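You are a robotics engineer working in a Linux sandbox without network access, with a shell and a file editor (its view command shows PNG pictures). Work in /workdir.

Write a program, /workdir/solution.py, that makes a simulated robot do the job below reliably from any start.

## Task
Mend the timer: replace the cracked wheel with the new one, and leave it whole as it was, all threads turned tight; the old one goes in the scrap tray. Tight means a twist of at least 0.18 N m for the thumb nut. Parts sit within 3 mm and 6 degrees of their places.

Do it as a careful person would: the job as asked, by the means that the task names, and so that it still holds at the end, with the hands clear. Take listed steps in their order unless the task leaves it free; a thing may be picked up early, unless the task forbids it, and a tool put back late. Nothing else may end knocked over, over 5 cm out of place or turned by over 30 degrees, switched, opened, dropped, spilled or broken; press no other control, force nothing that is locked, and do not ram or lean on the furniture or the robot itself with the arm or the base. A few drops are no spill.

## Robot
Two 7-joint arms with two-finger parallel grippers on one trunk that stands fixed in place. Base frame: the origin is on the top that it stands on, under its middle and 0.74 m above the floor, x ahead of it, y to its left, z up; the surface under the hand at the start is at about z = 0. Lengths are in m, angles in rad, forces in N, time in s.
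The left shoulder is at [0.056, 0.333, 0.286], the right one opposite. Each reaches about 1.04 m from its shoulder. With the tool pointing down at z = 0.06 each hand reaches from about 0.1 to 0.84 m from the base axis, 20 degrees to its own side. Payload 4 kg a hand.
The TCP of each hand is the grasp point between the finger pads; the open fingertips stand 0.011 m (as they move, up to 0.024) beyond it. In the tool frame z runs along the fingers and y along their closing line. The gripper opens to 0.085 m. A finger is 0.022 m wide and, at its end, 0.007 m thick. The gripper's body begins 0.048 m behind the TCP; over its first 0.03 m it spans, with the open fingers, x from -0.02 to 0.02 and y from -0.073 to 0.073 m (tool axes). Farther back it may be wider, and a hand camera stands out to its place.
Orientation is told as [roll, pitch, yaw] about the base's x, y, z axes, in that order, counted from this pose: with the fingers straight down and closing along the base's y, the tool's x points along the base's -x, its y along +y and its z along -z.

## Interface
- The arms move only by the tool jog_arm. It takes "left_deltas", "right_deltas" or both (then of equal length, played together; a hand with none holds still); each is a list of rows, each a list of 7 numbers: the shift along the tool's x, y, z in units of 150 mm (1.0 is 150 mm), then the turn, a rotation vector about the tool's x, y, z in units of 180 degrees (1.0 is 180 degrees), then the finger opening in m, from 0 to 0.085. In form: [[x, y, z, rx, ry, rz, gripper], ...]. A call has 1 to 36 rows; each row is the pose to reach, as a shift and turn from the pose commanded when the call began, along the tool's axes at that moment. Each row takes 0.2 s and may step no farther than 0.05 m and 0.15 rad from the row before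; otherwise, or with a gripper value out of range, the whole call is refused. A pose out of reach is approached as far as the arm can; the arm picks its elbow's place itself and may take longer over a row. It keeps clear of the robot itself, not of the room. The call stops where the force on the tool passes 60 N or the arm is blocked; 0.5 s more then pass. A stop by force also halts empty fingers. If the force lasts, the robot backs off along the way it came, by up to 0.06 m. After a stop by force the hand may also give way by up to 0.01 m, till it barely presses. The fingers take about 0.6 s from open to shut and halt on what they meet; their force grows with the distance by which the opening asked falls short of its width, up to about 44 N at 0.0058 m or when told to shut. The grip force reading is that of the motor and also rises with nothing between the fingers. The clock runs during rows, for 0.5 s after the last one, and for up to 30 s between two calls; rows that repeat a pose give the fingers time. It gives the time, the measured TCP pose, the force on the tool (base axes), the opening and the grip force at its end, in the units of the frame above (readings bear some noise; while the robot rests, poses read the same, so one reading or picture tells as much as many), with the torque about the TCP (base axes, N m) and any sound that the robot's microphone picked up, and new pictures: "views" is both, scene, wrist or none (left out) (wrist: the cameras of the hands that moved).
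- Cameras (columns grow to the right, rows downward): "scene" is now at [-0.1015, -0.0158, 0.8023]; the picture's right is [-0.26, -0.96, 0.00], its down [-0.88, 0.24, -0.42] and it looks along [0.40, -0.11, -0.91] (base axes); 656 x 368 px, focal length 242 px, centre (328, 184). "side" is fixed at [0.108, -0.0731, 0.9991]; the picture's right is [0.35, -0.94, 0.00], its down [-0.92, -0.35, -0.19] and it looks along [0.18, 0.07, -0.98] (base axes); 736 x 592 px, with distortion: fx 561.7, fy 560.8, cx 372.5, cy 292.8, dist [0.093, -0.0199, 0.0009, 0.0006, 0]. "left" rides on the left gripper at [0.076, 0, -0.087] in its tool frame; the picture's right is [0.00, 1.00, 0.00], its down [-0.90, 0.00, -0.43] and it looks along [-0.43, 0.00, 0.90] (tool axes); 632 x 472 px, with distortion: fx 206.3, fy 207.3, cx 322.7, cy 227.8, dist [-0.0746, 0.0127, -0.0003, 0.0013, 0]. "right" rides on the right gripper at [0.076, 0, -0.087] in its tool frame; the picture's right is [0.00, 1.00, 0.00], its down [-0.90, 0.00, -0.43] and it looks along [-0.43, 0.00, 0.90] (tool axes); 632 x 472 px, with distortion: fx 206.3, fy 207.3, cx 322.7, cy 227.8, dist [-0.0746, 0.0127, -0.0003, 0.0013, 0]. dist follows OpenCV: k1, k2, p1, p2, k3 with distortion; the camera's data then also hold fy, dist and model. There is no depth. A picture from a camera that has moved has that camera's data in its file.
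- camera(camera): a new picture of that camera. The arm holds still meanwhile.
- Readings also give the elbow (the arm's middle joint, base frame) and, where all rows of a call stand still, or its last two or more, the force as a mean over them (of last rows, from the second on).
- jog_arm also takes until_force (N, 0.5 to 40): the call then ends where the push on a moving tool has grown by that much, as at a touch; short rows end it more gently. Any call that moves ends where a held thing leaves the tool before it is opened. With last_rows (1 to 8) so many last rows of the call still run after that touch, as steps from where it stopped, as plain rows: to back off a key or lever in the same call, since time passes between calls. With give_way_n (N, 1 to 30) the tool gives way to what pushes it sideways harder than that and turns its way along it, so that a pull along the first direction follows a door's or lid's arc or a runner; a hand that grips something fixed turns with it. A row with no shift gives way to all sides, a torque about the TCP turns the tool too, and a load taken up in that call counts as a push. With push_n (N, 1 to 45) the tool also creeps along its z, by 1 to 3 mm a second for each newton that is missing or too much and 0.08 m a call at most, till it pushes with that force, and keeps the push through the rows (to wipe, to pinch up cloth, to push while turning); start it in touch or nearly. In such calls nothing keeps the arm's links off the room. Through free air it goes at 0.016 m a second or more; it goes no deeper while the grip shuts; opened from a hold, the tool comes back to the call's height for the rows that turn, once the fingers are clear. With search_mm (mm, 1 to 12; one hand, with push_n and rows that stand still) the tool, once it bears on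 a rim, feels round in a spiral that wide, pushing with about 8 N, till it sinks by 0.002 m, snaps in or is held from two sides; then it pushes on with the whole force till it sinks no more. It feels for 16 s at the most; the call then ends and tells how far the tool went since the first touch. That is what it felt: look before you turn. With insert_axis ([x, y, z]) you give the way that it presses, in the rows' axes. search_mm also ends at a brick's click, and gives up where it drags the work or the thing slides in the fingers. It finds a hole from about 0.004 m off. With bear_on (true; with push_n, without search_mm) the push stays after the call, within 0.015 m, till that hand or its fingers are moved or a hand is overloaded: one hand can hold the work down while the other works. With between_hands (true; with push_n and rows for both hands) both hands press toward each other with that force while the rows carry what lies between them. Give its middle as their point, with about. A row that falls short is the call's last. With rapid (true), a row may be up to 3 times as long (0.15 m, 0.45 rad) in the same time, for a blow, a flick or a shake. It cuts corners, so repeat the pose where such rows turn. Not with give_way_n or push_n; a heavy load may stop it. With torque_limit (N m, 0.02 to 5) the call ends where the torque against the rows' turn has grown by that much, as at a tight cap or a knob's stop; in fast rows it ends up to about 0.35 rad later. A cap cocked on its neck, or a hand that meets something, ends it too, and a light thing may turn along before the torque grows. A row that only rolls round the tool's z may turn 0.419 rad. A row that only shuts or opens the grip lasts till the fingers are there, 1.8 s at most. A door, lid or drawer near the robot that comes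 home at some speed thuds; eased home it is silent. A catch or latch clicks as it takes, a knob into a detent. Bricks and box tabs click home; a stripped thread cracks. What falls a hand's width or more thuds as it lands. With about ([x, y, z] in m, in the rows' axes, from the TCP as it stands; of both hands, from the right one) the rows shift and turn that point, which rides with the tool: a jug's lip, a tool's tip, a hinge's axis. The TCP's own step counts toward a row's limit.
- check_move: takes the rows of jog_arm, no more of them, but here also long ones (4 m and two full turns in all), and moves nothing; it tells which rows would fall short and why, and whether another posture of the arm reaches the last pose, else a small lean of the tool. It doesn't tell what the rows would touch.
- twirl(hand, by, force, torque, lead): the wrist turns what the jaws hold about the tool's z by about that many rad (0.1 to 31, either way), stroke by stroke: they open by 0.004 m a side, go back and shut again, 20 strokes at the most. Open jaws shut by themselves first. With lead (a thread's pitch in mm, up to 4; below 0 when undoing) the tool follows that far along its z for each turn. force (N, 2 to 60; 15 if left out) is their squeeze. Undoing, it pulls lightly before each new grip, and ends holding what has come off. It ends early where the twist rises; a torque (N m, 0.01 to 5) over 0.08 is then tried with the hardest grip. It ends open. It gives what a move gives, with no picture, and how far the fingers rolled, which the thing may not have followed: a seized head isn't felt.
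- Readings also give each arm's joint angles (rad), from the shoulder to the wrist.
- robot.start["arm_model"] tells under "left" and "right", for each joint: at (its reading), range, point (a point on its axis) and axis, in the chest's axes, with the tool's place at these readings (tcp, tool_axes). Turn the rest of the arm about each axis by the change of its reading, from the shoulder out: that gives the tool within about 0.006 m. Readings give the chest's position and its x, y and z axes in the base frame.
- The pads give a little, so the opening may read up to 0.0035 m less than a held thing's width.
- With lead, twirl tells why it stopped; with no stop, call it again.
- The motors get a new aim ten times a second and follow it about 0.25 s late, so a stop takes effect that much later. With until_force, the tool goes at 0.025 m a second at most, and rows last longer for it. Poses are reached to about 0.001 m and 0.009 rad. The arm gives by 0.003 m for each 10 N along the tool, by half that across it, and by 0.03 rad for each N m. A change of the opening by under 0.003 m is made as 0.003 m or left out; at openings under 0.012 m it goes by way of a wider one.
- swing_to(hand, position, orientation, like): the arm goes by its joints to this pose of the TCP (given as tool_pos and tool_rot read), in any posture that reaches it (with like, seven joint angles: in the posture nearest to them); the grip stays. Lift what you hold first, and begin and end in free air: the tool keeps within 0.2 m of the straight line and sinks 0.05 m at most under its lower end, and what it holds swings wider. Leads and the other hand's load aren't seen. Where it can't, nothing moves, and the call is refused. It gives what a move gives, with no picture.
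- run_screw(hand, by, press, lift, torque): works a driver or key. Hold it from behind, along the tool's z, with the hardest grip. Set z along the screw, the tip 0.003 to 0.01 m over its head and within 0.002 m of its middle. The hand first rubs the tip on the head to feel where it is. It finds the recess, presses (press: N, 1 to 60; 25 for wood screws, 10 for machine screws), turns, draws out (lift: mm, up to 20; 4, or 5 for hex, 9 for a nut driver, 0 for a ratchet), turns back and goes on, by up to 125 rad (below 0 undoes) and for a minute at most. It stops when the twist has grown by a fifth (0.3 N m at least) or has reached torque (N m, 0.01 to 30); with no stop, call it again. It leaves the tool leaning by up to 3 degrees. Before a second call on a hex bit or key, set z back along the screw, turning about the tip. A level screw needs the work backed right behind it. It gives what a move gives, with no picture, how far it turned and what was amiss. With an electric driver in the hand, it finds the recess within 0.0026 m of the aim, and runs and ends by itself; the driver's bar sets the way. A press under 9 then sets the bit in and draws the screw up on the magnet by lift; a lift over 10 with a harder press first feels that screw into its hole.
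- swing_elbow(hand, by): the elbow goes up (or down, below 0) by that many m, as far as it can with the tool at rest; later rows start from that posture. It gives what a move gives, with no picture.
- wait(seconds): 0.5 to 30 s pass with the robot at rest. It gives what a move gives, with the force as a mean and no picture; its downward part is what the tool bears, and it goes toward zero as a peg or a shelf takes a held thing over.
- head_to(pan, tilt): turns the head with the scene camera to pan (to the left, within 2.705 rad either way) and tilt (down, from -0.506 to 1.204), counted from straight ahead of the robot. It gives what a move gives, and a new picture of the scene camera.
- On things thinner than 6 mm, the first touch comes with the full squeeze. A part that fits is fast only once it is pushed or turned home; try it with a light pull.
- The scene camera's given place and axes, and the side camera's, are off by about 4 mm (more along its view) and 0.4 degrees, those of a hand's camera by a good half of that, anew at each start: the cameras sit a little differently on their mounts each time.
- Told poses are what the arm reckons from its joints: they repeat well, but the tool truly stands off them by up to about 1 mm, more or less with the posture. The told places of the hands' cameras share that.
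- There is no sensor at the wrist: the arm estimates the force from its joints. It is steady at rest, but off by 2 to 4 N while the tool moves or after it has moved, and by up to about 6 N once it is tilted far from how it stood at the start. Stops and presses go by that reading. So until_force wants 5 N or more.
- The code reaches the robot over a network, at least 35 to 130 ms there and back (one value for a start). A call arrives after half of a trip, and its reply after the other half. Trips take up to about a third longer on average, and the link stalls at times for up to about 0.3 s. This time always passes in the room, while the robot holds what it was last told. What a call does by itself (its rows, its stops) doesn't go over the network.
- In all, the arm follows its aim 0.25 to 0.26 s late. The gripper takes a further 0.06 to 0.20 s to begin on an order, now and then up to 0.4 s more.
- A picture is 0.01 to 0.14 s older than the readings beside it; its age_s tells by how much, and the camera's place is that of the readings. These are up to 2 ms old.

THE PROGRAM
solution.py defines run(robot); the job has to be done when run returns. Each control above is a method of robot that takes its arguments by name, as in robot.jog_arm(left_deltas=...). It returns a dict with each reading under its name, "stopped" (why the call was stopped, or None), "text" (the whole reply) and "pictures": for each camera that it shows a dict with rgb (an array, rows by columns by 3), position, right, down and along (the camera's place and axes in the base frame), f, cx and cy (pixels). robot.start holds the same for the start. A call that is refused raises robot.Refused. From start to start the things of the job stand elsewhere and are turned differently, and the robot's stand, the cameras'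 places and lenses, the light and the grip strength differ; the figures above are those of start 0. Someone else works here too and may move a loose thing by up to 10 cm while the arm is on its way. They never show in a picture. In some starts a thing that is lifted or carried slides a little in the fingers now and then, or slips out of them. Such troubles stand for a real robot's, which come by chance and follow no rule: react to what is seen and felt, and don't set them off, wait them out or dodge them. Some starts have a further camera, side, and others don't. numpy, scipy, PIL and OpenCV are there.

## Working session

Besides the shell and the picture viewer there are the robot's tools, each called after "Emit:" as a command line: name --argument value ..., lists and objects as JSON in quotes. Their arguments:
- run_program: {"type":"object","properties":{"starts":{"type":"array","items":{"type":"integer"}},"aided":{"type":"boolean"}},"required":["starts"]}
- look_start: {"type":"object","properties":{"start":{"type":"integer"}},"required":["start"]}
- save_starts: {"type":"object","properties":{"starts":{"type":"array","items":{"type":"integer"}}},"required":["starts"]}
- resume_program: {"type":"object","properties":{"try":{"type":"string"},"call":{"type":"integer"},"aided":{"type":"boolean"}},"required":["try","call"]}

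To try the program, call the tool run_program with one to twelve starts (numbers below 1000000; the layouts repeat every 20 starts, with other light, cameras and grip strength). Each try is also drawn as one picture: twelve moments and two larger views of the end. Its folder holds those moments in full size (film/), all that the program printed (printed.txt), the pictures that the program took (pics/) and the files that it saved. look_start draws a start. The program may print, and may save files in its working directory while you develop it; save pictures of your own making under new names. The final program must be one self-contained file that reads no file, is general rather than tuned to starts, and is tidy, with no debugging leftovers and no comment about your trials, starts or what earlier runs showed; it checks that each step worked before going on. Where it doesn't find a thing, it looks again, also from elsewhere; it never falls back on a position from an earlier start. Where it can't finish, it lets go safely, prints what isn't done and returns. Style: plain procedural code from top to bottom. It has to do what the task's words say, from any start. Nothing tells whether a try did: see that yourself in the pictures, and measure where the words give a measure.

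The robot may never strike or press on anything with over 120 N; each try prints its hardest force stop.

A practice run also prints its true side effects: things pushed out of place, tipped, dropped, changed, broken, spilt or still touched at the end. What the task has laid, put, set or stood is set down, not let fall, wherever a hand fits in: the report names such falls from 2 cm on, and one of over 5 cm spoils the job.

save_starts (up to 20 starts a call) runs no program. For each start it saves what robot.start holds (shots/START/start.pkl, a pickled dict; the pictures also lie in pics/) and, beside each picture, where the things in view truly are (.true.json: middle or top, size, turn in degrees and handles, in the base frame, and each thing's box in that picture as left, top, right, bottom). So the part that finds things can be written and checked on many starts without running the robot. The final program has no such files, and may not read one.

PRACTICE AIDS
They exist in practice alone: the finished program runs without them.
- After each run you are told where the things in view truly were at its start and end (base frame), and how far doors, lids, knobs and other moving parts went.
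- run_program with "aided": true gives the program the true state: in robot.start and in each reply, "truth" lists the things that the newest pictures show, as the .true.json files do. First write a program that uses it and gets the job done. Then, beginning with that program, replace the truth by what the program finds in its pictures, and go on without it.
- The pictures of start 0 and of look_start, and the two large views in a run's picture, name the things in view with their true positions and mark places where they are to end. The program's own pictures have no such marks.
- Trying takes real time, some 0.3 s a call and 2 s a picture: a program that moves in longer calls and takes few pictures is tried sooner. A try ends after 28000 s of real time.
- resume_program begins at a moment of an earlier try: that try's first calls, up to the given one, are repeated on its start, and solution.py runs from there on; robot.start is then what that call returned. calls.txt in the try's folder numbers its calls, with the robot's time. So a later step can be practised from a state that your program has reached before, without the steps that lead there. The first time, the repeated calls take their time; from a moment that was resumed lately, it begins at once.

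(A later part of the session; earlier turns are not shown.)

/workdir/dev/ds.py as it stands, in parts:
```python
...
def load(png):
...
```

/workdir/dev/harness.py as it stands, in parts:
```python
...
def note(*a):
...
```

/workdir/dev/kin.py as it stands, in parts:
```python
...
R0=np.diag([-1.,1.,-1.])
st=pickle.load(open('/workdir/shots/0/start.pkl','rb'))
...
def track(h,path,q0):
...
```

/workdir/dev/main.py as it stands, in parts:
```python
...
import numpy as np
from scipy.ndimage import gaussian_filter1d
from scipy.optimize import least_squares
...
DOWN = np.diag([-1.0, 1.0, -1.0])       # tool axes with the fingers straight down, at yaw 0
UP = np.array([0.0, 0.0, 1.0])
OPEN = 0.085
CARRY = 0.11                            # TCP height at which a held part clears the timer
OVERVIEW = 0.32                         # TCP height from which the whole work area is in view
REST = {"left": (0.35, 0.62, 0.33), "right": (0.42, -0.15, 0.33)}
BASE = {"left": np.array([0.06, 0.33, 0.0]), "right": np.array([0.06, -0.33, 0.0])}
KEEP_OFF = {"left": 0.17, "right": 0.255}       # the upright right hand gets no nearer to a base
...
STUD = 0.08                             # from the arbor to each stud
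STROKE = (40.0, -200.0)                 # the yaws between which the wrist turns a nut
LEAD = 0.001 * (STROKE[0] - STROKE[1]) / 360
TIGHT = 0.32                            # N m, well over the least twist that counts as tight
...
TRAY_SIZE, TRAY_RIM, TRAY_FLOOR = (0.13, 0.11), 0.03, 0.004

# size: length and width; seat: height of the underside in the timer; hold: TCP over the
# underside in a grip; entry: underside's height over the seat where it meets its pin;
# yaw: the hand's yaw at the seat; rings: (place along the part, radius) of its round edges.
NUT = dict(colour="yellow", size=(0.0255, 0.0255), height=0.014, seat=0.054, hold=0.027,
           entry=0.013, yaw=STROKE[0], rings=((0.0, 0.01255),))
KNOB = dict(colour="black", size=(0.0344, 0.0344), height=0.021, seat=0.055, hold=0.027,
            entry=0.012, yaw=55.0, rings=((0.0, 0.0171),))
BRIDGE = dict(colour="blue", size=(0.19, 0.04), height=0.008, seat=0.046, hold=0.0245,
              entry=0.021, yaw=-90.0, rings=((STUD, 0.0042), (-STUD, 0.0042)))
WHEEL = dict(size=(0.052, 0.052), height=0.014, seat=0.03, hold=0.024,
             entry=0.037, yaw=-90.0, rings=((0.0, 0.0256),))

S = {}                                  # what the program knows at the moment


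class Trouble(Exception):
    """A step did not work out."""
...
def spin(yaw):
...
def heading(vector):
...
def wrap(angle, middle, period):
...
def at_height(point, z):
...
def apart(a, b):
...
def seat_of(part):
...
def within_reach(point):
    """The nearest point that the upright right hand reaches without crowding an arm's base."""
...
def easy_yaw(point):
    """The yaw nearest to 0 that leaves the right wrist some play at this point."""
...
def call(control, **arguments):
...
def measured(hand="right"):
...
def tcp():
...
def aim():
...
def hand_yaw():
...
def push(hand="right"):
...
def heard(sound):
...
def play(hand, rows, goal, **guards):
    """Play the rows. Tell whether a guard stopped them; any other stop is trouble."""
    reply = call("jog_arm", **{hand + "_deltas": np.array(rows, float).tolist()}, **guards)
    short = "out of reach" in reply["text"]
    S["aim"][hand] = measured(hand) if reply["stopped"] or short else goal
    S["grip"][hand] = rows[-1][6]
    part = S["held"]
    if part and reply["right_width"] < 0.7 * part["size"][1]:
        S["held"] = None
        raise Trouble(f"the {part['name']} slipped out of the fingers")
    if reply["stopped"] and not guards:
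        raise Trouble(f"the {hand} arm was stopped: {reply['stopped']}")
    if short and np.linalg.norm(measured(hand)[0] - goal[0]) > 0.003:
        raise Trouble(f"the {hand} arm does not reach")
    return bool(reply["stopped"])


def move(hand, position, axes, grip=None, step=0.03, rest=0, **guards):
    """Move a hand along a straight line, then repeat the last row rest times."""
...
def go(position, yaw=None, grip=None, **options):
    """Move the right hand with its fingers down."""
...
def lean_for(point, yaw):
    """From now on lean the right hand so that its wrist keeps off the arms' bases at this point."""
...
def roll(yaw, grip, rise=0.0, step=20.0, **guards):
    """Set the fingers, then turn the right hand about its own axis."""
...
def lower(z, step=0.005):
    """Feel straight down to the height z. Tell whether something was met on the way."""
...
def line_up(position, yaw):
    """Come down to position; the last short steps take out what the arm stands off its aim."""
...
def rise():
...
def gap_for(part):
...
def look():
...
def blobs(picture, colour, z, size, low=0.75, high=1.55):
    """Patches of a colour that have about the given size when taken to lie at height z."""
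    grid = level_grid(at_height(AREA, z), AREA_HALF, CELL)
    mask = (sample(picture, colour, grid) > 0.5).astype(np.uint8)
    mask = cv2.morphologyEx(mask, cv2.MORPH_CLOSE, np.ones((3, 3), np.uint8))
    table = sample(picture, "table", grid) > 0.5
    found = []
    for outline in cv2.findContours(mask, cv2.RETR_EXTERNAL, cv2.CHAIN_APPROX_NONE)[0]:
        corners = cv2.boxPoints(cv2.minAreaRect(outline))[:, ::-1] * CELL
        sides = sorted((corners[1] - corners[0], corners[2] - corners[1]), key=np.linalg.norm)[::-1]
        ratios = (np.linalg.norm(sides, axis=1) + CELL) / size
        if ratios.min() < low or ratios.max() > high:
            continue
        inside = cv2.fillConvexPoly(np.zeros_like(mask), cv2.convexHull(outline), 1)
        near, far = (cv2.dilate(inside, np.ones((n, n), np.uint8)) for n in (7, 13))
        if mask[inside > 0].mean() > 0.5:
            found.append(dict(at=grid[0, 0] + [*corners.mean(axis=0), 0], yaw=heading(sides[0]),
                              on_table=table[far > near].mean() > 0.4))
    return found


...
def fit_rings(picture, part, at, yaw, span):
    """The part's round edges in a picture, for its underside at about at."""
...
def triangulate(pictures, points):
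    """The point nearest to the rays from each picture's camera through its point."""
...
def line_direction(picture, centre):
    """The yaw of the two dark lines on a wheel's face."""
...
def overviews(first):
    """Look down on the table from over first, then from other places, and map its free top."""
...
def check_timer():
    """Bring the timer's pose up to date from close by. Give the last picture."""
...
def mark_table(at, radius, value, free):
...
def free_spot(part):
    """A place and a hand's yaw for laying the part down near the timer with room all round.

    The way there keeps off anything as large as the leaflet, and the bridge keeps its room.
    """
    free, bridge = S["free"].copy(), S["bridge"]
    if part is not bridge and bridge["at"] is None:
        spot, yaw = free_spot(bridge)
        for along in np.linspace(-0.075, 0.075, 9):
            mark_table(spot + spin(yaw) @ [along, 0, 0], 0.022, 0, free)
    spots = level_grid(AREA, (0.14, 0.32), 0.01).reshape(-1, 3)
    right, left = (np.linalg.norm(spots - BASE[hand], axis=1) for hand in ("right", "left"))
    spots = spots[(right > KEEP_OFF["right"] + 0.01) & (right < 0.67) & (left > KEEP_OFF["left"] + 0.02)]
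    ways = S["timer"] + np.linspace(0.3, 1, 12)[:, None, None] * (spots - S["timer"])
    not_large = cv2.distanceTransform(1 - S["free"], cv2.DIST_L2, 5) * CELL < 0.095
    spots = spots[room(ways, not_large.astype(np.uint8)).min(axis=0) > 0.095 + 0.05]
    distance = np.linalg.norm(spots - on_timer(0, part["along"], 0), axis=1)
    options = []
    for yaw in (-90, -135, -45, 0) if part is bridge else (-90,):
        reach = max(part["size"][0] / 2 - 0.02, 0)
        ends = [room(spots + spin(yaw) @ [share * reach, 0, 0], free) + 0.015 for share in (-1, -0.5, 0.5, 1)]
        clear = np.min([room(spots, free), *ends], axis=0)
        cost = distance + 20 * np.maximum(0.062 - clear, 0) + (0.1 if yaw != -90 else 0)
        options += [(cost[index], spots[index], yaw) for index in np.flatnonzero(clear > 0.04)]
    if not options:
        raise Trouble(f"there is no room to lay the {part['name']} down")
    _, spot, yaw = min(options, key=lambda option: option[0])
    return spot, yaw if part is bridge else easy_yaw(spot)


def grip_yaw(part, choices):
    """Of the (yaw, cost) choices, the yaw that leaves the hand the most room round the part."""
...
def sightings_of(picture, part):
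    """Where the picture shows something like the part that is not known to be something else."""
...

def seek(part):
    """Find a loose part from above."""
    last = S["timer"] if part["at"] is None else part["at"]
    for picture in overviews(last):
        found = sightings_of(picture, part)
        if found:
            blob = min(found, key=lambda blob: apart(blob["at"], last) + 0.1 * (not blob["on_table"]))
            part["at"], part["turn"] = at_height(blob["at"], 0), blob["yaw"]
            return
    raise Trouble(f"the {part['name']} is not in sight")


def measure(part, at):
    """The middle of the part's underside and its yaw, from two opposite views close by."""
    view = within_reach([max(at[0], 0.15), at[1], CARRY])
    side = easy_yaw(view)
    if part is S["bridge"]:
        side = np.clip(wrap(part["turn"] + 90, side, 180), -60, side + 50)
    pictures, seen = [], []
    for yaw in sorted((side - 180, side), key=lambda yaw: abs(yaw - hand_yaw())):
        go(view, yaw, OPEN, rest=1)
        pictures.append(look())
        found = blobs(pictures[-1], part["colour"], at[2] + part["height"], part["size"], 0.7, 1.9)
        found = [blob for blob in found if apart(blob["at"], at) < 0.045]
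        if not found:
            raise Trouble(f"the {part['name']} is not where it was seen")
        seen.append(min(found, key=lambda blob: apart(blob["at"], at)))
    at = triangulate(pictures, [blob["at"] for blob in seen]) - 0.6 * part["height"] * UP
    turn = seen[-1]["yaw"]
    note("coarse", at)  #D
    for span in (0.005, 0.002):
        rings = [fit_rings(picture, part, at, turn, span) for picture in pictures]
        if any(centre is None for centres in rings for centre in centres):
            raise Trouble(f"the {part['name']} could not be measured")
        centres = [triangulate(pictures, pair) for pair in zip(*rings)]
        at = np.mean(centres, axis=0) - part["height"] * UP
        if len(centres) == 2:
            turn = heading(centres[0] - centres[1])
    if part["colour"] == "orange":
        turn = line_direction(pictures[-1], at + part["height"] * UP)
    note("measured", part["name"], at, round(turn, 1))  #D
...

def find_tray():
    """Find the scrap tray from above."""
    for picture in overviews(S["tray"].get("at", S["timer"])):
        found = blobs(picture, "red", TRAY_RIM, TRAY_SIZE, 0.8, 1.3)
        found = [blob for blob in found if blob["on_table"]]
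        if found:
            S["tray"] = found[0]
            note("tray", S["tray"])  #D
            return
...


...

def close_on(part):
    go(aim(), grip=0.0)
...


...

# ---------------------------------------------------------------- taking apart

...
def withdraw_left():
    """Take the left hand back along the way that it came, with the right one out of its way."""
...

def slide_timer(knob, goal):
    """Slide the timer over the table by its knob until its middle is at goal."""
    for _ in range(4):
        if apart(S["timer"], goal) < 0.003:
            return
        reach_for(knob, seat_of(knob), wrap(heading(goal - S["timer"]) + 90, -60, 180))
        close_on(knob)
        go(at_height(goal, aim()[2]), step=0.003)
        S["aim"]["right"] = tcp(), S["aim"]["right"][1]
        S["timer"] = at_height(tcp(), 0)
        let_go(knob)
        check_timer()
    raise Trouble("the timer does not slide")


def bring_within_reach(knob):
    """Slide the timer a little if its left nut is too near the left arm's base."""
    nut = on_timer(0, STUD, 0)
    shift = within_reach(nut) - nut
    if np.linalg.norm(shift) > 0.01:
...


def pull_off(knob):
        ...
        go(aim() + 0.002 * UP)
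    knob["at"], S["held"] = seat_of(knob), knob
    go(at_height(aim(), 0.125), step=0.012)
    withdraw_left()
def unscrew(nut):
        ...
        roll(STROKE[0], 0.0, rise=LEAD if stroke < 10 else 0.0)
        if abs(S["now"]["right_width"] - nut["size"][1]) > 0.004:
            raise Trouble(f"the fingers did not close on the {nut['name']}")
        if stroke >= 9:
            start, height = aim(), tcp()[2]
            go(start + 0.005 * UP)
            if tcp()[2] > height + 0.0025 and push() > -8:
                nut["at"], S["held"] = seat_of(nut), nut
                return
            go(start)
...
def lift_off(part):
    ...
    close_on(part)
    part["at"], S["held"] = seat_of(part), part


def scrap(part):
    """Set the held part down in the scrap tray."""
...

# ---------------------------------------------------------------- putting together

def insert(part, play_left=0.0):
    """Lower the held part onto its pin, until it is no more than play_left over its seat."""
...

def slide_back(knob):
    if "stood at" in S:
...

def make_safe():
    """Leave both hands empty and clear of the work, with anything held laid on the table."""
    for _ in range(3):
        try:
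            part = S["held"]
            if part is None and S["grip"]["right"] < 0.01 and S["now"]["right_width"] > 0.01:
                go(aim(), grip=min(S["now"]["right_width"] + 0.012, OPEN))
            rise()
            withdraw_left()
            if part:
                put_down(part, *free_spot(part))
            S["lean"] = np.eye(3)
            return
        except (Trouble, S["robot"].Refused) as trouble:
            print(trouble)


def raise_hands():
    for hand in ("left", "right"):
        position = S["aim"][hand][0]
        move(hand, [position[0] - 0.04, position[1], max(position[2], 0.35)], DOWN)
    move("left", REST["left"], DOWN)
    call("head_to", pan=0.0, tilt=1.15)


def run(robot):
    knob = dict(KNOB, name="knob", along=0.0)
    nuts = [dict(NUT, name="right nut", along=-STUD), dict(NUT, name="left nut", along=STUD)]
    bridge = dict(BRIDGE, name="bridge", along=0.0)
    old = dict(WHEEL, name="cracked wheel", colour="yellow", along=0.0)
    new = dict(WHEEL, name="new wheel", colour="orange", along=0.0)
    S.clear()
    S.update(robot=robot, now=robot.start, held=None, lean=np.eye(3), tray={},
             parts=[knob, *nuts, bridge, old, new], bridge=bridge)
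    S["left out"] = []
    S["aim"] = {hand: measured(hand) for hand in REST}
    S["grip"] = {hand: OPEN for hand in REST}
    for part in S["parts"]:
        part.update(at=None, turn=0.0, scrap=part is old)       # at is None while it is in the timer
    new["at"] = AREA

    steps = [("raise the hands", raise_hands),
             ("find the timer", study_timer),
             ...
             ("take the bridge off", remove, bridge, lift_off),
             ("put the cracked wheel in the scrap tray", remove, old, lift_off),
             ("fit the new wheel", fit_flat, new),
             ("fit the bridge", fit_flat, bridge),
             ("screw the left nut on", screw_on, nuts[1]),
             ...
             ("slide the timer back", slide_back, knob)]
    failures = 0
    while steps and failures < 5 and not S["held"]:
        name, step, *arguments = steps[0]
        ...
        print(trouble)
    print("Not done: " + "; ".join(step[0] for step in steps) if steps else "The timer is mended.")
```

View /workdir/v/a.png

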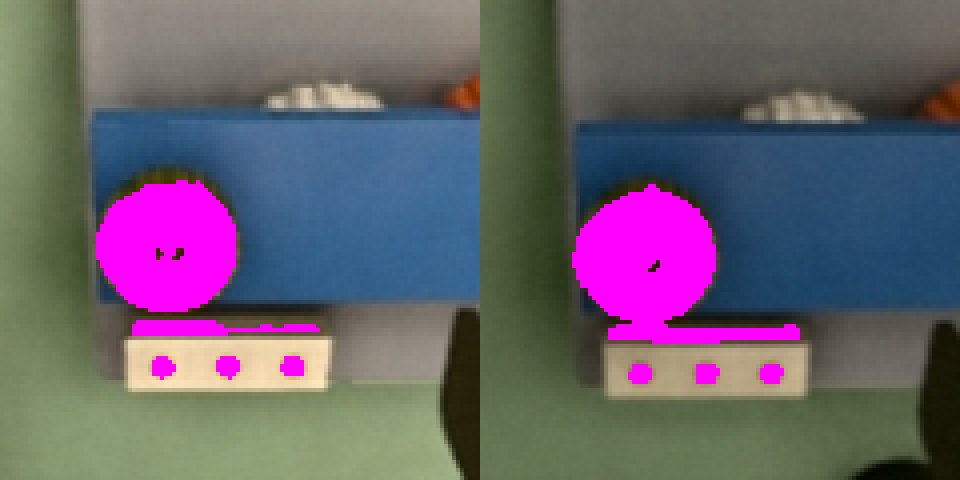

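```bash
cd /workdir && cat > /tmp/k.py <<'E'
import sys; sys.path.insert(0,'/workdir/dev')
from kin import *
np.set_printoptions(precision=2,suppress=True,linewidth=200)
for s in range(20):
    a=pickle.load(open(f'/workdir/shots/{s}/start.pkl','rb'))
    print(s,np.array(a['left_joint angles']),np.array(a['right_joint angles']),np.array(a['left_tool_pos']),np.array(a['right_tool_pos']))
print(st['arm_model']['left']['range'])
for h,p in (('left',(0.35,0.62,0.33)),('left',(0.38,0.55,0.33)),('right',(0.42,-0.15,0.33))):
    q,e=track(h,[(np.array(p),R0)],st['arm_model'][h]['at']); print(h,q,e)
E
python /tmp/k.py; grep -n "jog_ r" runs/014_start15/log.txt | sed -n 18,40p | cut -c1-150
```

```text
0 [-0.86  0.66 -1.56  1.64  0.66  1.51  2.4 ] [ 0.3   0.41 -0.4   1.38  0.16  1.39  2.44] [0.44 0.31 0.3 ] [ 0.45 -0.08  0.31]
1 [-0.77  0.61 -1.35  1.7   0.61  1.34  2.44] [ 0.03  0.43 -0.66  1.61  0.28  1.19  2.4 ] [0.45 0.3  0.26] [ 0.44 -0.13  0.25]
2 [-0.28  0.48 -0.67  1.47  0.3   1.29  2.73] [-0.06  0.36 -0.68  1.64  0.24  1.23  2.48] [0.52 0.26 0.27] [ 0.43 -0.16  0.27]
3 [-0.28  0.4  -0.74  1.42  0.27  1.43  2.68] [ 0.02  0.38 -0.68  1.48  0.24  1.37  2.43] [0.49 0.24 0.32] [ 0.44 -0.13  0.31]
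4 [ 0.5   0.32  1.05  1.55 -0.28  1.44 -2.57] [ 0.74  0.31 -0.04  1.4   0.01  1.43  2.36] [0.45 0.43 0.33] [ 0.38 -0.02  0.33]
5 [-0.51  0.53 -1.05  1.61  0.47  1.28  2.52] [-0.34  0.52 -0.92  1.49  0.41  1.34  2.52] [0.48 0.26 0.26] [ 0.5  -0.22  0.28]
6 [ 0.42  0.45  0.92  1.48 -0.36  1.39 -2.63] [ 0.69  0.31 -0.1   1.44  0.03  1.39  2.35] [0.51 0.4  0.29] [ 0.38 -0.03  0.32]
7 [ 0.54  0.54  0.99  1.4  -0.45  1.44 -2.7 ] [ 0.7   0.33 -0.08  1.5   0.03  1.32  2.35] [0.54 0.35 0.29] [ 0.38 -0.03  0.3 ]
8 [-0.38  0.42 -0.82  1.53  0.31  1.33  2.67] [ 0.16  0.43 -0.54  1.54  0.23  1.23  2.41] [0.48 0.25 0.29] [ 0.45 -0.11  0.26]
9 [-0.81  0.52 -1.41  1.51  0.52  1.54  2.54] [ 0.66  0.32 -0.11  1.58  0.04  1.24  2.36] [0.45 0.3  0.34] [ 0.37 -0.04  0.28]
10 [ 0.36  0.51  0.95  1.36 -0.41  1.48 -2.57] [ 0.18  0.63 -0.53  1.23  0.31  1.36  2.45] [0.53 0.43 0.31] [ 0.54 -0.09  0.26]
11 [ 0.26  0.45  0.83  1.36 -0.32  1.48 -2.59] [ 0.67  0.31 -0.1   1.54  0.03  1.29  2.36] [0.51 0.45 0.32] [ 0.37 -0.04  0.29]
12 [-0.34  0.38 -0.76  1.48  0.27  1.39  2.71] [ 0.23  0.36 -0.43  1.38  0.15  1.43  2.48] [0.48 0.25 0.31] [ 0.45 -0.11  0.33]
13 [ 0.28  0.51  0.91  1.32 -0.39  1.5  -2.56] [ 0.31  0.45 -0.4   1.45  0.18  1.28  2.41] [0.53 0.45 0.32] [ 0.45 -0.07  0.27]
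14 [-0.63  0.59 -1.22  1.67  0.57  1.29  2.45] [ 0.42  0.21 -0.32  1.52  0.07  1.43  2.4 ] [0.47 0.27 0.25] [ 0.37 -0.09  0.34]
15 [ 0.13  0.35  0.7   1.59 -0.24  1.28 -2.54] [ 0.85  0.41  0.01  1.36 -0.    1.36  2.3 ] [0.46 0.48 0.28] [0.38 0.03 0.3 ]
16 [-0.86  0.66 -1.54  1.65  0.66  1.49  2.4 ] [ 0.12  0.59 -0.57  1.24  0.31  1.39  2.48] [0.44 0.31 0.29] [ 0.53 -0.11  0.27]
17 [-0.22  0.37 -0.54  1.62  0.2   1.2   2.78] [ 0.44  0.23 -0.31  1.52  0.07  1.41  2.39] [0.48 0.26 0.26] [ 0.37 -0.08  0.34]
18 [-0.46  0.44 -0.87  1.65  0.36  1.21  2.65] [ 0.21  0.35 -0.44  1.38  0.14  1.45  2.5 ] [0.47 0.27 0.25] [ 0.45 -0.12  0.34]
19 [-0.22  0.23 -0.7   1.62  0.15  1.35  2.64] [-0.02  0.36 -0.71  1.43  0.24  1.44  2.45] [0.41 0.2  0.32] [ 0.44 -0.13  0.33]
[[-3.05433, 3.05433], [-2.19911, 2.19911], [-3.05433, 3.05433], [0.03491, 2.53073], [-3.05433, 3.05433], [-2.04204, 2.04204], [-3.05433, 3.05433]]
left [-1.57  0.88 -1.81  1.48  0.88  1.82  3.05] 2.499663510489403e-06
left [-1.46  0.8  -1.78  1.54  0.79  1.74  2.9 ] 1.1711411098863673e-06
right [ 0.16  0.25 -0.39  1.52  0.1   1.39  2.58] 7.220012575562458e-07
77:#29 jog_ r11 t37.7 [0.2094, 0.1927, 0.0822] [-0.011, 0.002, -1.925] F[-12.6, 3.5, 1.0] Mz -0.04 w 0.0353 q[1.4 0.8 1.5 0. ] 
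86:#30 jog_ r1 t39.1 [0.2096, 0.1926, 0.0821] [-0.01, 0.002, -1.927] F[-1.2, -0.5, 0.4] Mz 0.03 w 0.046 q[1.4 0.8 1.5 0. ] 
88:#31 jog_ r3 t40.2 [0.2193, 0.1896, 0.1102] [0.0, 0.0, -1.935] F[-0.1, -0.8, -1.2] Mz -0.06 w 0.046 q[1.4 0.7 1.4 0. ] 
89:#32 jog_ r15 t43.8 [0.264, 0.189, 0.12] [0.003, -0.002, 0.001] F[-0.2, -2.4, -1.2] Mz 0.08 w 0.046 q[1.  0.8 1.4 1.7] 
94:#34 jog_ r14 t47.2 [0.2183, 0.1899, 0.1092] [0.003, 0.002, -1.925] F[1.0, 1.2, -0.9] Mz 0.1 w 0.046 q[1.4 0.7 1.4 0. ] 
95:#35 jog_ r1 t47.9 [0.2184, 0.1899, 0.1093] [0.003, 0.001, -1.922] F[0.9, 1.3, -0.9] Mz 0.11 w 0.046 q[1.4 0.7 1.4 0. ] 
96:#36 jog_ r5 t49.5 [0.2182, 0.1898, 0.0983] [0.002, 0.001, -1.922] F[0.9, -1.5, 0.4] Mz 0.06 w 0.046 q[1.4 0.8 1.4 0. ] until_force STOP stopped in 
97:#37 jog_ r10 t52.0 [0.2083, 0.193, 0.0882] [-0.003, -0.002, -1.922] F[0.4, -0.4, -0.9] Mz 0.09 w 0.046 q[1.4 0.8 1.5 0. ] until_force
98:#38 jog_ r1 t52.8 [0.2093, 0.1927, 0.0855] [-0.005, -0.002, -1.922] F[0.6, -0.4, 0.0] Mz 0.12 w 0.046 q[1.4 0.8 1.5 0. ] 
100:#39 jog_ r1 t53.5 [0.2092, 0.1929, 0.0842] [-0.005, -0.002, -1.922] F[0.5, -0.2, 0.1] Mz 0.12 w 0.046 q[1.4 0.8 1.5 0. ] 
102:#40 jog_ r1 t54.3 [0.2082, 0.1936, 0.0814] [-0.005, -0.002, -1.922] F[0.6, -0.6, -0.2] Mz 0.09 w 0.046 q[1.4 0.8 1.5 0. ] 
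104:#41 jog_ r1 t55.4 [0.2098, 0.1934, 0.0821] [-0.001, 0.0, -1.924] F[2.8, 0.2, 0.0] Mz 0.06 w 0.0353 q[1.4 0.8 1.5 0. ] 
105:#42 jog_ r4 t56.8 [0.2099, 0.1934, 0.0821] [-0.003, -0.002, -1.916] F[-9.6, 4.2, 0.0] Mz -0.01 w 0.0353 q[1.4 0.8 1.5 0. ] 
106:#43 jog_ r1 t58.3 [0.2098, 0.1934, 0.082] [-0.003, -0.002, -1.916] F[0.2, 0.1, 0.0] Mz 0.04 w 0.046 q[1.4 0.8 1.5 0. ] 
107:#44 jog_ r3 t59.5 [0.2184, 0.1894, 0.11] [-0.004, -0.002, -1.925] F[0.9, -1.4, -0.1] Mz -0.04 w 0.046 q[1.4 0.7 1.4 0. ] 
108:#45 jog_ r15 t63.0 [0.2641, 0.1904, 0.1192] [0.0, 0.002, 0.015] F[-0.6, -0.7, 1.4] Mz 0.08 w 0.046 q[1.  0.8 1.3 1.7] 
113:#47 jog_ r14 t66.4 [0.2176, 0.1892, 0.1099] [-0.004, 0.0, -1.889] F[2.3, -1.2, 0.4] Mz 0.1 w 0.046 q[1.4 0.7 1.4 0.1] 
114:#48 jog_ r1 t67.2 [0.218, 0.1892, 0.1101] [-0.004, 0.0, -1.887] F[2.5, -0.9, -0.2] Mz 0.09 w 0.046 q[1.4 0.7 1.4 0.1] 
115:#49 jog_ r5 t68.7 [0.2182, 0.189, 0.0979] [-0.007, -0.002, -1.887] F[0.0, -1.3, 1.7] Mz 0.02 w 0.046 q[1.3 0.8 1.4 0.1] until_force STOP stopped i
116:#50 jog_ r10 t71.3 [0.2078, 0.1926, 0.0875] [0.005, 0.002, -1.887] F[1.3, -2.1, 0.5] Mz 0.1 w 0.046 q[1.4 0.8 1.5 0.1] until_force
117:#51 jog_ r1 t72.0 [0.2089, 0.1926, 0.0853] [0.003, 0.002, -1.887] F[0.5, -2.0, 0.4] Mz 0.09 w 0.046 q[1.4 0.8 1.5 0.1] 
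119:#52 jog_ r1 t72.8 [0.2087, 0.1928, 0.0843] [0.003, 0.003, -1.887] F[0.5, -1.5, 0.6] Mz 0.13 w 0.046 q[1.4 0.8 1.5 0.1] 
121:#53 jog_ r1 t73.5 [0.2097, 0.1926, 0.082] [0.003, 0.002, -1.887] F[-0.1, -1.5, 0.6] Mz 0.14 w 0.046 q[1.4 0.8 1.5 0.1] 
```

View /workdir/runs/014_start15/film.png

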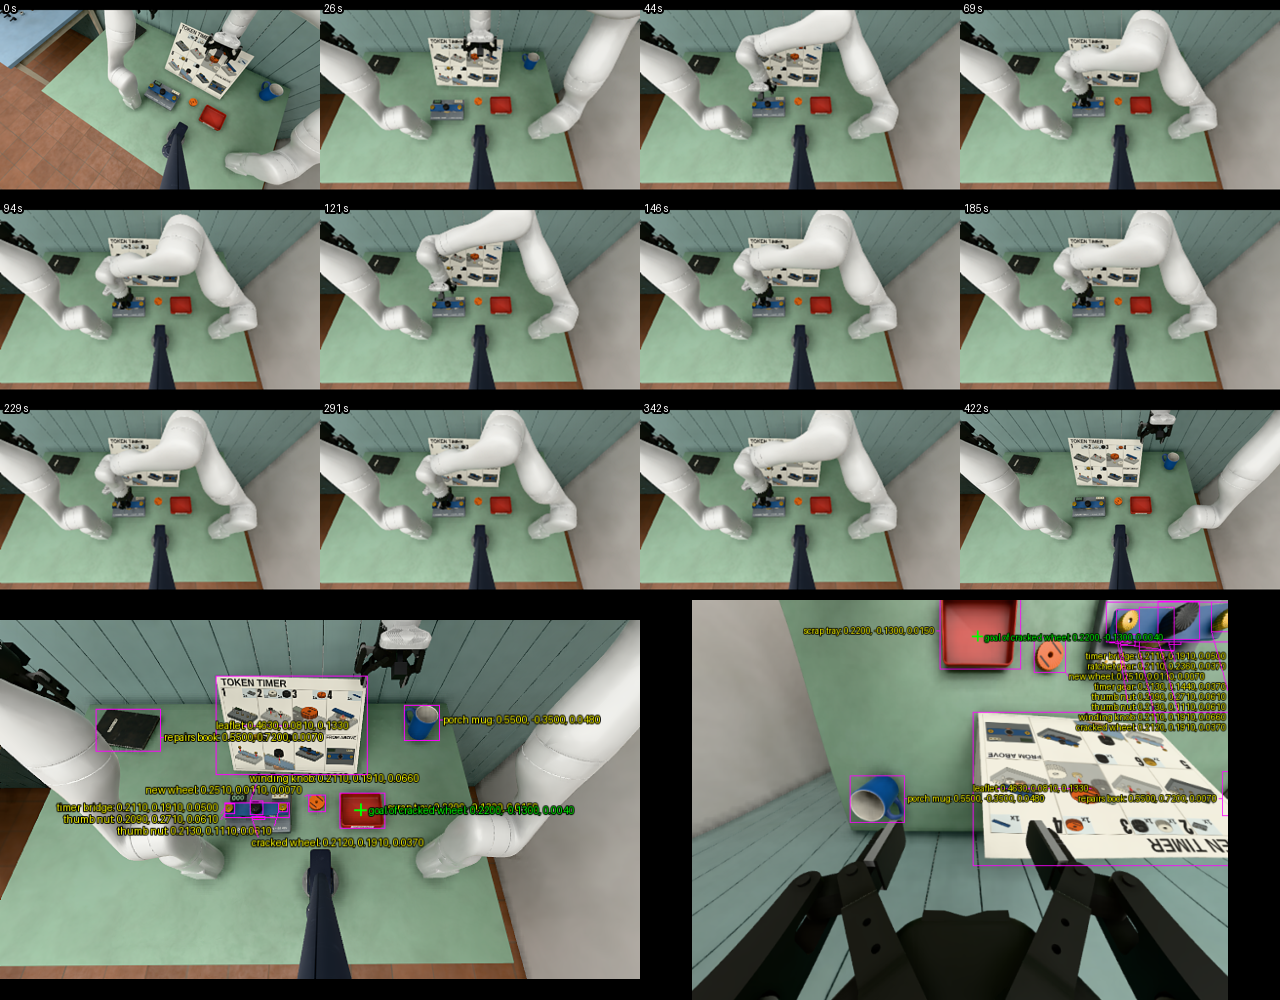

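```bash
cd /workdir && cp dev/main.py dev/main_v2.py && cat > /tmp/ed.py <<'E'
P='/workdir/dev/main.py'
src=open(P).read()
def rep(a,b,n=1):
    global src
    assert src.count(a)>=1,('missing',a)
    assert n!=1 or src.count(a)==1,('many',a)
    src=src.replace(a,b)
def between(a,b,new):
    global src
    i=src.index(a); j=src.index(b,i+1)
    src=src[:i]+new+src[j:]
def save(): open(P,'w').write(src)
E
cat > /tmp/e1.py <<'E'
exec(open('/tmp/ed.py').read())
rep('''REST = {"left": (0.35, 0.62, 0.33), "right": (0.42, -0.15, 0.33)}
''','''REST = {"left": (0.35, 0.6, 0.33), "right": (0.42, -0.15, 0.33)}
POSTURE = {"left": (-1.55, 0.86, -1.8, 1.5, 0.86, 1.8, 3.0),    # elbows out, play in the wrists
           "right": (0.16, 0.25, -0.39, 1.52, 0.1, 1.39, 2.58)}
''')
between('# size: length and width;','S = {}','''# size: length and width; seat: height of the underside in the timer; hold: TCP over the
# underside in a grip; entry: underside's height over the seat where it meets its pin;
# slack: its height there when just set on; yaw: the hand's yaw at the seat;
# rings: (place along the part, radius) of its round edges.
NUT = dict(colour="yellow", size=(0.0255, 0.0255), height=0.014, seat=0.054, hold=0.027,
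           entry=0.013, slack=0.0065, yaw=STROKE[0], rings=((0.0, 0.01255),))
KNOB = dict(colour="black", size=(0.0344, 0.0344), height=0.021, seat=0.055, hold=0.027,
            entry=0.012, slack=0.0015, yaw=55.0, rings=((0.0, 0.0171),))
BRIDGE = dict(colour="blue", size=(0.19, 0.04), height=0.008, seat=0.046, hold=0.0245,
              entry=0.021, slack=0.0, yaw=-90.0, rings=((STUD, 0.0042), (-STUD, 0.0042)))
WHEEL = dict(size=(0.052, 0.052), height=0.014, seat=0.03, hold=0.024,
             entry=0.037, slack=0.0, yaw=-90.0, rings=((0.0, 0.0256),))

''')
rep('''    if part and reply["right_width"] < 0.7 * part["size"][1]:
''','''    if part and ("left the tool" in (reply["stopped"] or "") or reply["right_width"] < 0.6 * S["width"]):
''')
# blobs: fill holes and cut thin strips off
rep('''    mask = cv2.morphologyEx(mask, cv2.MORPH_CLOSE, np.ones((3, 3), np.uint8))
''','''    mask = binary_fill_holes(cv2.morphologyEx(mask, cv2.MORPH_CLOSE, np.ones((3, 3)))).astype(np.uint8)
    mask = cv2.morphologyEx(mask, cv2.MORPH_OPEN, cv2.getStructuringElement(cv2.MORPH_ELLIPSE, (5, 5)))
''')
rep('''        if mask[inside > 0].mean() > 0.5:''','''        if mask[inside > 0].mean() > 0.6:''')
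rep('from scipy.ndimage import gaussian_filter1d','from scipy.ndimage import binary_fill_holes, gaussian_filter1d')
between('def seek(part):','def find_tray','''def seek(part):
    """Find a loose part from above. Give its patch."""
    last = part["at"]
    for picture in overviews(last):
        found = sightings_of(picture, part)
        if found:
            blob = min(found, key=lambda blob: apart(blob["at"], last) + 0.1 * (not blob["on_table"]))
            part["at"] = at_height(blob["at"], 0)
            return blob
    raise Trouble(f"the {part['name']} is not in sight")


def opposite_views(at, across=None):
    """Two close pictures from opposite sides of a point, if need be across a given yaw."""
    view = within_reach([max(at[0], 0.15), at[1], CARRY])
    side = easy_yaw(view)
    if across is not None:
        side = np.clip(wrap(across + 90, side, 180), -60, side + 50)
    pictures = []
    for yaw in sorted((side - 180, side), key=lambda yaw: abs(yaw - hand_yaw())):
        go(view, yaw, OPEN, rest=1)
        pictures.append(look())
    return pictures


def rough_pose(pictures, part, at):
    """The middle of the part's underside and its yaw, from its patches of colour near at."""
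    seen = []
    for picture in pictures:
        found = blobs(picture, part["colour"], at[2] + part["height"], part["size"], 0.55, 1.9)
        found = [blob for blob in found if apart(blob["at"], at) < 0.06]
        if not found:
            raise Trouble(f"the {part['name']} is not where it was seen")
        seen.append(min(found, key=lambda blob: apart(blob["at"], at)))
    at = triangulate(pictures, [blob["at"] for blob in seen]) - 0.6 * part["height"] * UP
    note("rough", at, [round(blob["yaw"], 1) for blob in seen])  #D
    return at, seen[0]["yaw"] + wrap(seen[1]["yaw"] - seen[0]["yaw"], 0, 180) / 2


def exact_pose(pictures, part, at, turn):
    """The same from the part's round edges; None if it does not lie level near at."""
    for span in (0.005, 0.002):
        rings = [fit_rings(picture, part, at, turn, span) for picture in pictures]
        if any(centre is None for centres in rings for centre in centres):
            return None
        centres = [triangulate(pictures, pair) for pair in zip(*rings)]
        at = np.mean(centres, axis=0) - part["height"] * UP
        if len(centres) == 2:
            turn = heading(centres[0] - centres[1])
    if part["colour"] == "orange":
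        turn = line_direction(pictures[-1], at + part["height"] * UP)
    note("measured", part["name"], at, round(turn, 1))  #D
    return at, turn


def height_on_stud(nut):
    """How far a nut on its stud stands over its seat."""
    pose = exact_pose(opposite_views(seat_of(nut)), nut, seat_of(nut) + 0.002 * UP, 0.0)
    if pose is None or apart(pose[0], seat_of(nut)) > 0.003:
        nut["at"] = seat_of(nut)
        raise Trouble(f"the {nut['name']} is not seen on its stud")
    return pose[0][2] - nut["seat"]


''')
between('def close_on(part):','# ---------------------------------------------------------------- taking apart','''def check_grip(part):
    if abs(S["now"]["right_width"] - part["size"][1]) > 0.004:
        raise Trouble(f"the fingers did not close on the {part['name']}")


def close_on(part):
    go(aim(), grip=0.0)
    check_grip(part)


def take(part):
    """From now on watch that the part stays in the fingers."""
    S["held"], S["width"] = part, S["now"]["right_width"]


def reach_for(part, at, yaw):
    """Bring the open fingers down round a part whose underside is at at."""
    rise()
    go(at_height(at, CARRY), yaw, gap_for(part))
    line_up(at + part["hold"] * UP, yaw)


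def let_go():
    S["held"] = None
    if S["grip"]["right"] < 0.01:
        go(aim(), grip=min(S["now"]["right_width"] + 0.012, OPEN))
    rise()
    S["lean"] = np.eye(3)


def locate(part):
    """Find and measure a loose part. Tell whether it lies flat on the table in easy reach.

    If it is on its pin, it no longer counts as loose.
    """
    long = part is S["bridge"]
    blob = seek(part)
    pictures = opposite_views(part["at"], blob["yaw"] if long else None)
    rough = rough_pose(pictures, part, part["at"])
    exact = exact_pose(pictures, part, *rough)
    at, turn = exact or rough
    if long or exact and part["colour"] == "orange":
        part["turn"] = turn
    if (apart(at, seat_of(part)) < 0.006 and -0.004 < at[2] - part["seat"] < part["slack"] + 0.004
            and not (long and abs(wrap(turn - S["timer yaw"] - 90, 0, 180)) > 4)):
        part["at"] = None
        return False
    flat = exact is not None and abs(at[2]) < 0.004
    part["at"] = at_height(at, 0.0 if flat else max(at[2], 0.0))
    return flat and apart(within_reach(at), at) < 0.008


def grab(part):
    """Pick up a part that lies askew, on something or too near an arm's base."""
    at, turn = part["at"], (0, 45, -45, 90, 20, -20)[S["failures"] % 6]
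    if part is S["bridge"]:
        yaw = wrap(part["turn"], easy_yaw(at) - 70, 180)
    elif apart(within_reach(at), at) > 0.008:
        yaw = max(wrap(heading(at - within_reach(at)), -150, 360), -230)
    elif at[2] > 0.015 and apart(at, S["timer"]) < 0.125:
        yaw = S["timer yaw"] - 90 + turn
    else:
        yaw = grip_yaw(part, [(easy_yaw(at) - 90 + turn + more, abs(more) / 5000) for more in range(-45, 46, 15)])
    lean_for(at, yaw)
    go(at_height(at, CARRY + 0.01), yaw, gap_for(part) + 0.008)
    if lower(at[2] + part["hold"]):
        go(aim() + 0.003 * UP)
    go(aim(), grip=0.0)
    if not min(part["size"][1] - 0.012, 0.012) < S["now"]["right_width"] < part["size"][1] + 0.008:
        raise Trouble(f"the fingers did not close on the {part['name']}")
    take(part)
    part["skew"] = wrap(yaw - part["turn"], 0, 360)
    if go(at_height(aim(), CARRY + 0.035), step=0.005, until_force=10):
        lower(at[2] + part["hold"])
        let_go()
        raise Trouble(f"the {part['name']} is caught on something")


def fetch(part):
    """Find a loose part and pick it up, unless it is on its pin. Tell whether it is held.

    A part that lies awkwardly is first laid flat on a free spot.
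    """
    ready = locate(part)
    if not ready and part["at"] is not None:
        grab(part)
        put_down(part, *free_spot(part))
        ready = locate(part)
    if part["at"] is None:
        return False
    if not ready:
        raise Trouble(f"the {part['name']} does not lie flat")
    easy = easy_yaw(part["at"])
    if part is S["bridge"]:
        yaw = wrap(part["turn"], easy - 70, 180)
    elif part["colour"] == "orange":
        skews = [(wrap(part["turn"] + skew, -90, 180), abs(skew) / 2000) for skew in range(-30, 31, 5)]
        turned = [(yaw + 180 * np.sign(-90 - yaw), cost + 0.01) for yaw, cost in skews]
        yaw = grip_yaw(part, [option for option in skews + turned if -225 < option[0] < easy + 40])
    else:
        yaw = grip_yaw(part, [(easy + turn, abs(turn) / 5000) for turn in range(-180, 1, 15)])
    part["skew"] = wrap(yaw - part["turn"], -120, 360) if part["colour"] == "black" else wrap(yaw - part["turn"], 0, 180)
    reach_for(part, part["at"], yaw)
    close_on(part)
    take(part)
    position, axes = measured()
    part["offset"] = (part["at"] - position) @ axes[:, 0]
    rise()
    return True


def put_down(part, spot, yaw):
    """Carry the held part to a spot and set it down there."""
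    go(at_height(spot, aim()[2]), yaw)
    if not (lower(spot[2] + part["hold"] + 0.008) or lower(spot[2] + part["hold"] - 0.008, 0.0015)):
        raise Trouble(f"the {part['name']} found nothing to stand on")
    note("put down at", tcp()[2] - part["hold"])  #D
    if tcp()[2] > spot[2] + part["hold"] + 0.024:
        mark_table(spot, 0.03, 0, S["free"])
        raise Trouble(f"something lies where the {part['name']} was to go")
    part["at"], part["turn"] = np.array(spot), yaw - part["skew"]
    let_go()


''')
rep('''    return spot, yaw if part is bridge else easy_yaw(spot)''','''    return spot, wrap(yaw, easy_yaw(spot) - 70, 180) if part is bridge else easy_yaw(spot)''')
between('def slide_timer(','def bring_within_reach','''def slide_timer(knob, goal):
    """Slide the timer over the table by its knob until its middle is at goal."""
    for _ in range(3):
        if apart(S["timer"], goal) < 0.004:
            return
        reach_for(knob, seat_of(knob), wrap(heading(goal - S["timer"]) + 90, -60, 180))
        close_on(knob)
        for _ in range(6):
            if apart(tcp(), goal) < 0.0015 or apart(aim(), tcp()) > 0.025:
                break
            go(aim() + at_height(goal - tcp(), 0), step=0.003)
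        S["timer"] = at_height(tcp(), 0)
        go(at_height(tcp(), aim()[2]), step=0.003)
        let_go()
        check_timer()
    raise Trouble("the timer does not slide")


''')
rep('''    close_on(knob)
    start = tcp()[2]
''','''    close_on(knob)
    knob["at"], start = seat_of(knob), tcp()[2]
''')
rep('''    knob["at"], S["held"] = seat_of(knob), knob
''','''    take(knob)
''')
rep('''        if abs(S["now"]["right_width"] - nut["size"][1]) > 0.004:
            raise Trouble(f"the fingers did not close on the {nut['name']}")
''','''        check_grip(nut)
''',n=2)
rep('''            start, height = aim(), tcp()[2]
''','''            nut["at"], start, height = seat_of(nut), aim(), tcp()[2]
''')
rep('''                nut["at"], S["held"] = seat_of(nut), nut
''','''                take(nut)
''')
rep('''    part["at"], S["held"] = seat_of(part), part
''','''    part["at"] = seat_of(part)
    take(part)
''')
between('def scrap(part):','# ---------------------------------------------------------------- putting together','''def view_tray():
    """Bring the tray's pose up to date from close by. Give the last picture."""
    for _ in range(3):
        expected = S["tray"]["at"]
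        view = within_reach(at_height(expected, CARRY + 0.02) + [0.04, 0, 0])
        go(view, easy_yaw(view), rest=1)
        picture = look()
        found = blobs(picture, "red", TRAY_RIM, TRAY_SIZE, 0.75, 1.35)
        if not found:
            break
        S["tray"] = min(found, key=lambda blob: apart(blob["at"], expected))
        note("tray", S["tray"])  #D
        if apart(S["tray"]["at"], expected) < 0.012:
            return picture
    raise Trouble("the scrap tray is not where it was")


def in_tray(wheel):
    """Tell whether the wheel is seen to lie in the tray."""
    found = blobs(view_tray(), wheel["colour"], TRAY_FLOOR + wheel["height"], wheel["size"], 0.7, 1.4)
    offsets = [spin(-S["tray"]["yaw"]) @ (blob["at"] - S["tray"]["at"]) for blob in found]
    note("in tray", offsets)  #D
    return any(np.all(abs(offset[:2]) < (np.array(TRAY_SIZE) - wheel["size"]) / 2 + 0.004) for offset in offsets)


def take_out(part, loosen):
    """Get hold of a part that is to come out of the timer, wherever it is by now."""
    if part["at"] is None or not fetch(part):
        check_timer()
        part["skew"] = 0.0
        loosen(part)
        rise()


def remove(part, loosen):
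    """Take a part out of the timer and lay it on the table."""
    next(overviews(S["timer"]))
    free_spot(part)
    take_out(part, loosen)
    put_down(part, *free_spot(part))


def scrap(wheel):
    """Take the cracked wheel out and set it down in the scrap tray."""
    find_tray()
    if S["failures"] > 1 and in_tray(wheel):
        return
    take_out(wheel, lift_off)
    view_tray()
    spot = at_height(S["tray"]["at"], TRAY_FLOOR)
    yaw = wrap(S["tray"]["yaw"] + 90, easy_yaw(spot) - 70, 180)
    lean_for(spot, yaw)
    put_down(wheel, spot, yaw)
    if not in_tray(wheel):
        raise Trouble("the cracked wheel is not seen in the tray")


''')
between('def insert(','def slide_back','''def insert(part, yaw):
    """Lower the held part onto its pin."""
    check_timer()
    home = seat_of(part) + spin(yaw) @ [part["offset"], 0, part["hold"]]
    go(at_height(home, CARRY), yaw)
    line_up(home + (part["entry"] + 0.003) * UP, yaw)
    lower(home[2] - 0.003, 0.002)
    note("lowered", part["name"], (tcp() - home) * 1e3)  #D
    if tcp()[2] > home[2] + part["slack"] + 0.002:
        play("right", [[0.0] * 7] * 3, S["aim"]["right"], push_n=10, search_mm=4)
        S["aim"]["right"] = measured()
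        lower(home[2] - 0.003, 0.002)
        note("searched", part["name"], (tcp() - home) * 1e3)  #D
    if tcp()[2] > home[2] + part["slack"] + 0.002:
        raise Trouble(f"the {part['name']} did not go onto its pin")
    part["at"], S["held"] = None, None


def set_on(part):
    """Set a loose part on its pin, turned as the timer had it."""
    if part["at"] is not None and fetch(part):
        insert(part, np.clip(S["timer yaw"] + part["yaw"] + part["skew"], STROKE[1], 60))
        let_go()


def screw_on(nut):
    """Set a nut on its stud, run it down in long strokes and turn it tight."""
    if nut["at"] is not None and fetch(nut):
        insert(nut, STROKE[0])
        if apart(tcp(), seat_of(nut)) > 0.0015:
            go(aim(), grip=gap_for(nut))
            go(at_height(seat_of(nut), aim()[2]))
    else:
        check_timer()
        reach_for(nut, seat_of(nut) + max(height_on_stud(nut), 0) * UP, STROKE[0])
    home, z = seat_of(nut) + nut["hold"] * UP, tcp()[2]
    while z > home[2] + 0.0015:
        z -= LEAD
        resisted = roll(STROKE[1], 0.0, rise=z - aim()[2], step=17, torque_limit=0.4)
        check_grip(nut)
        roll(STROKE[0], gap_for(nut))
        go(at_height(home, z), STROKE[0])
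        if resisted:
            break
    for _ in range(5):
        go(aim(), np.mean(STROKE), gap_for(nut))
        go(home + 0.0005 * UP)
        reply = call("twirl", hand="right", by=9.0, force=25, torque=TIGHT, lead=1.0)
        S["aim"]["right"] = measured()
        if "torque asked" in (reply["stopped"] or ""):
            break
    else:
        raise Trouble(f"the {nut['name']} does not get tight")
    rise()
    if abs(height_on_stud(nut)) > 0.002:
        raise Trouble(f"the {nut['name']} is not down on the bridge")


def press_on(knob):
    """Set the knob on the arbor and press it home with the shut fingertips."""
    if knob["at"] is None:
        check_timer()
    set_on(knob)
    top = seat_of(knob) + 0.046 * UP
    go(at_height(top, CARRY + 0.01), grip=0.0)
    if not lower(top[2] - 0.004, 0.002):
        knob["at"] = seat_of(knob)
        raise Trouble("the knob is not on its arbor")
    while not heard("snap"):
        if push() > 52 or aim()[2] < top[2] - 0.035:
            raise Trouble("the knob does not snap home")
        go(aim() - 0.0015 * UP)
    note("snapped", push(), tcp())  #D
    go(at_height(top, CARRY + 0.01), step=0.004)


''')
between('def make_safe():','def run(robot)','''def make_safe():
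    """Leave both hands empty and clear of the work, with anything held laid on the table."""
    for _ in range(3):
        try:
            if S["held"]:
                rise()
            else:
                let_go()
            withdraw_left()
            if S["held"]:
                put_down(S["held"], *free_spot(S["held"]))
            if S["failures"] > 1:
                rest_hand("right")
            return
        except (Trouble, S["robot"].Refused) as trouble:
            print(trouble)


def rest_hand(hand):
    """Lift a hand clear and swing its arm into the working posture at its place of rest."""
    position = S["aim"][hand][0]
    lifted = at_height(position, max(position[2], 0.35))
    move(hand, within_reach(lifted) if hand == "right" else lifted, S["aim"][hand][1], OPEN)
    call("swing_to", hand=hand, position=list(REST[hand]), orientation=[0.0] * 3, like=list(POSTURE[hand]))
    S["aim"][hand] = measured(hand)


def get_ready():
    for hand in REST:
        position = S["aim"][hand][0]
        move(hand, [position[0] - 0.04, position[1], max(position[2], 0.35)], DOWN)
    rest_hand("left")
    call("head_to", pan=0.0, tilt=1.15)


''')
rep('''held=None, lean=np.eye(3), tray={},''','''held=None, lean=np.eye(3), tray={}, failures=0,''')
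rep('''        part.update(at=None, turn=0.0, scrap=part is old)       # at is None while it is in the timer''','''        part.update(at=None, turn=0.0, skew=0.0)        # at is None while it is in the timer''')
rep('("raise the hands", raise_hands)','("raise the hands", get_ready)')
rep('remove, old, lift_off)','scrap, old)')
rep('fit_flat, new','set_on, new'); rep('fit_flat, bridge','set_on, bridge')
between('    failures = 0\n    while steps','    print("Not done','''    while steps and S["failures"] < 7 and not S["held"]:
        name, step, *arguments = steps[0]
        note("=====", name)  #D
        try:
            step(*arguments)
            steps, S["failures"] = steps[1:], 0
        except (Trouble, robot.Refused) as trouble:
            print(f"{name}: {trouble}")
            note("!!!!!", trouble)  #D
            S["failures"] += 1
            make_safe()
    try:
        if S["held"]:
            lower(0.015)
        let_go()
        rest_hand("right")
    except (Trouble, robot.Refused) as trouble:
        print(trouble)
''')
save()
E
python /tmp/e1.py && dev/build && python -m pyflakes dev/main.py 2>/dev/null | grep -v "'note'"; grep -n "measure(\|let_go(" dev/main.py
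```

```text
1150 solution.py
686:def let_go():
738:        let_go()
785:    let_go()
832:        let_go()
970:        let_go()
1039:                let_go()
1113:        let_go()
```

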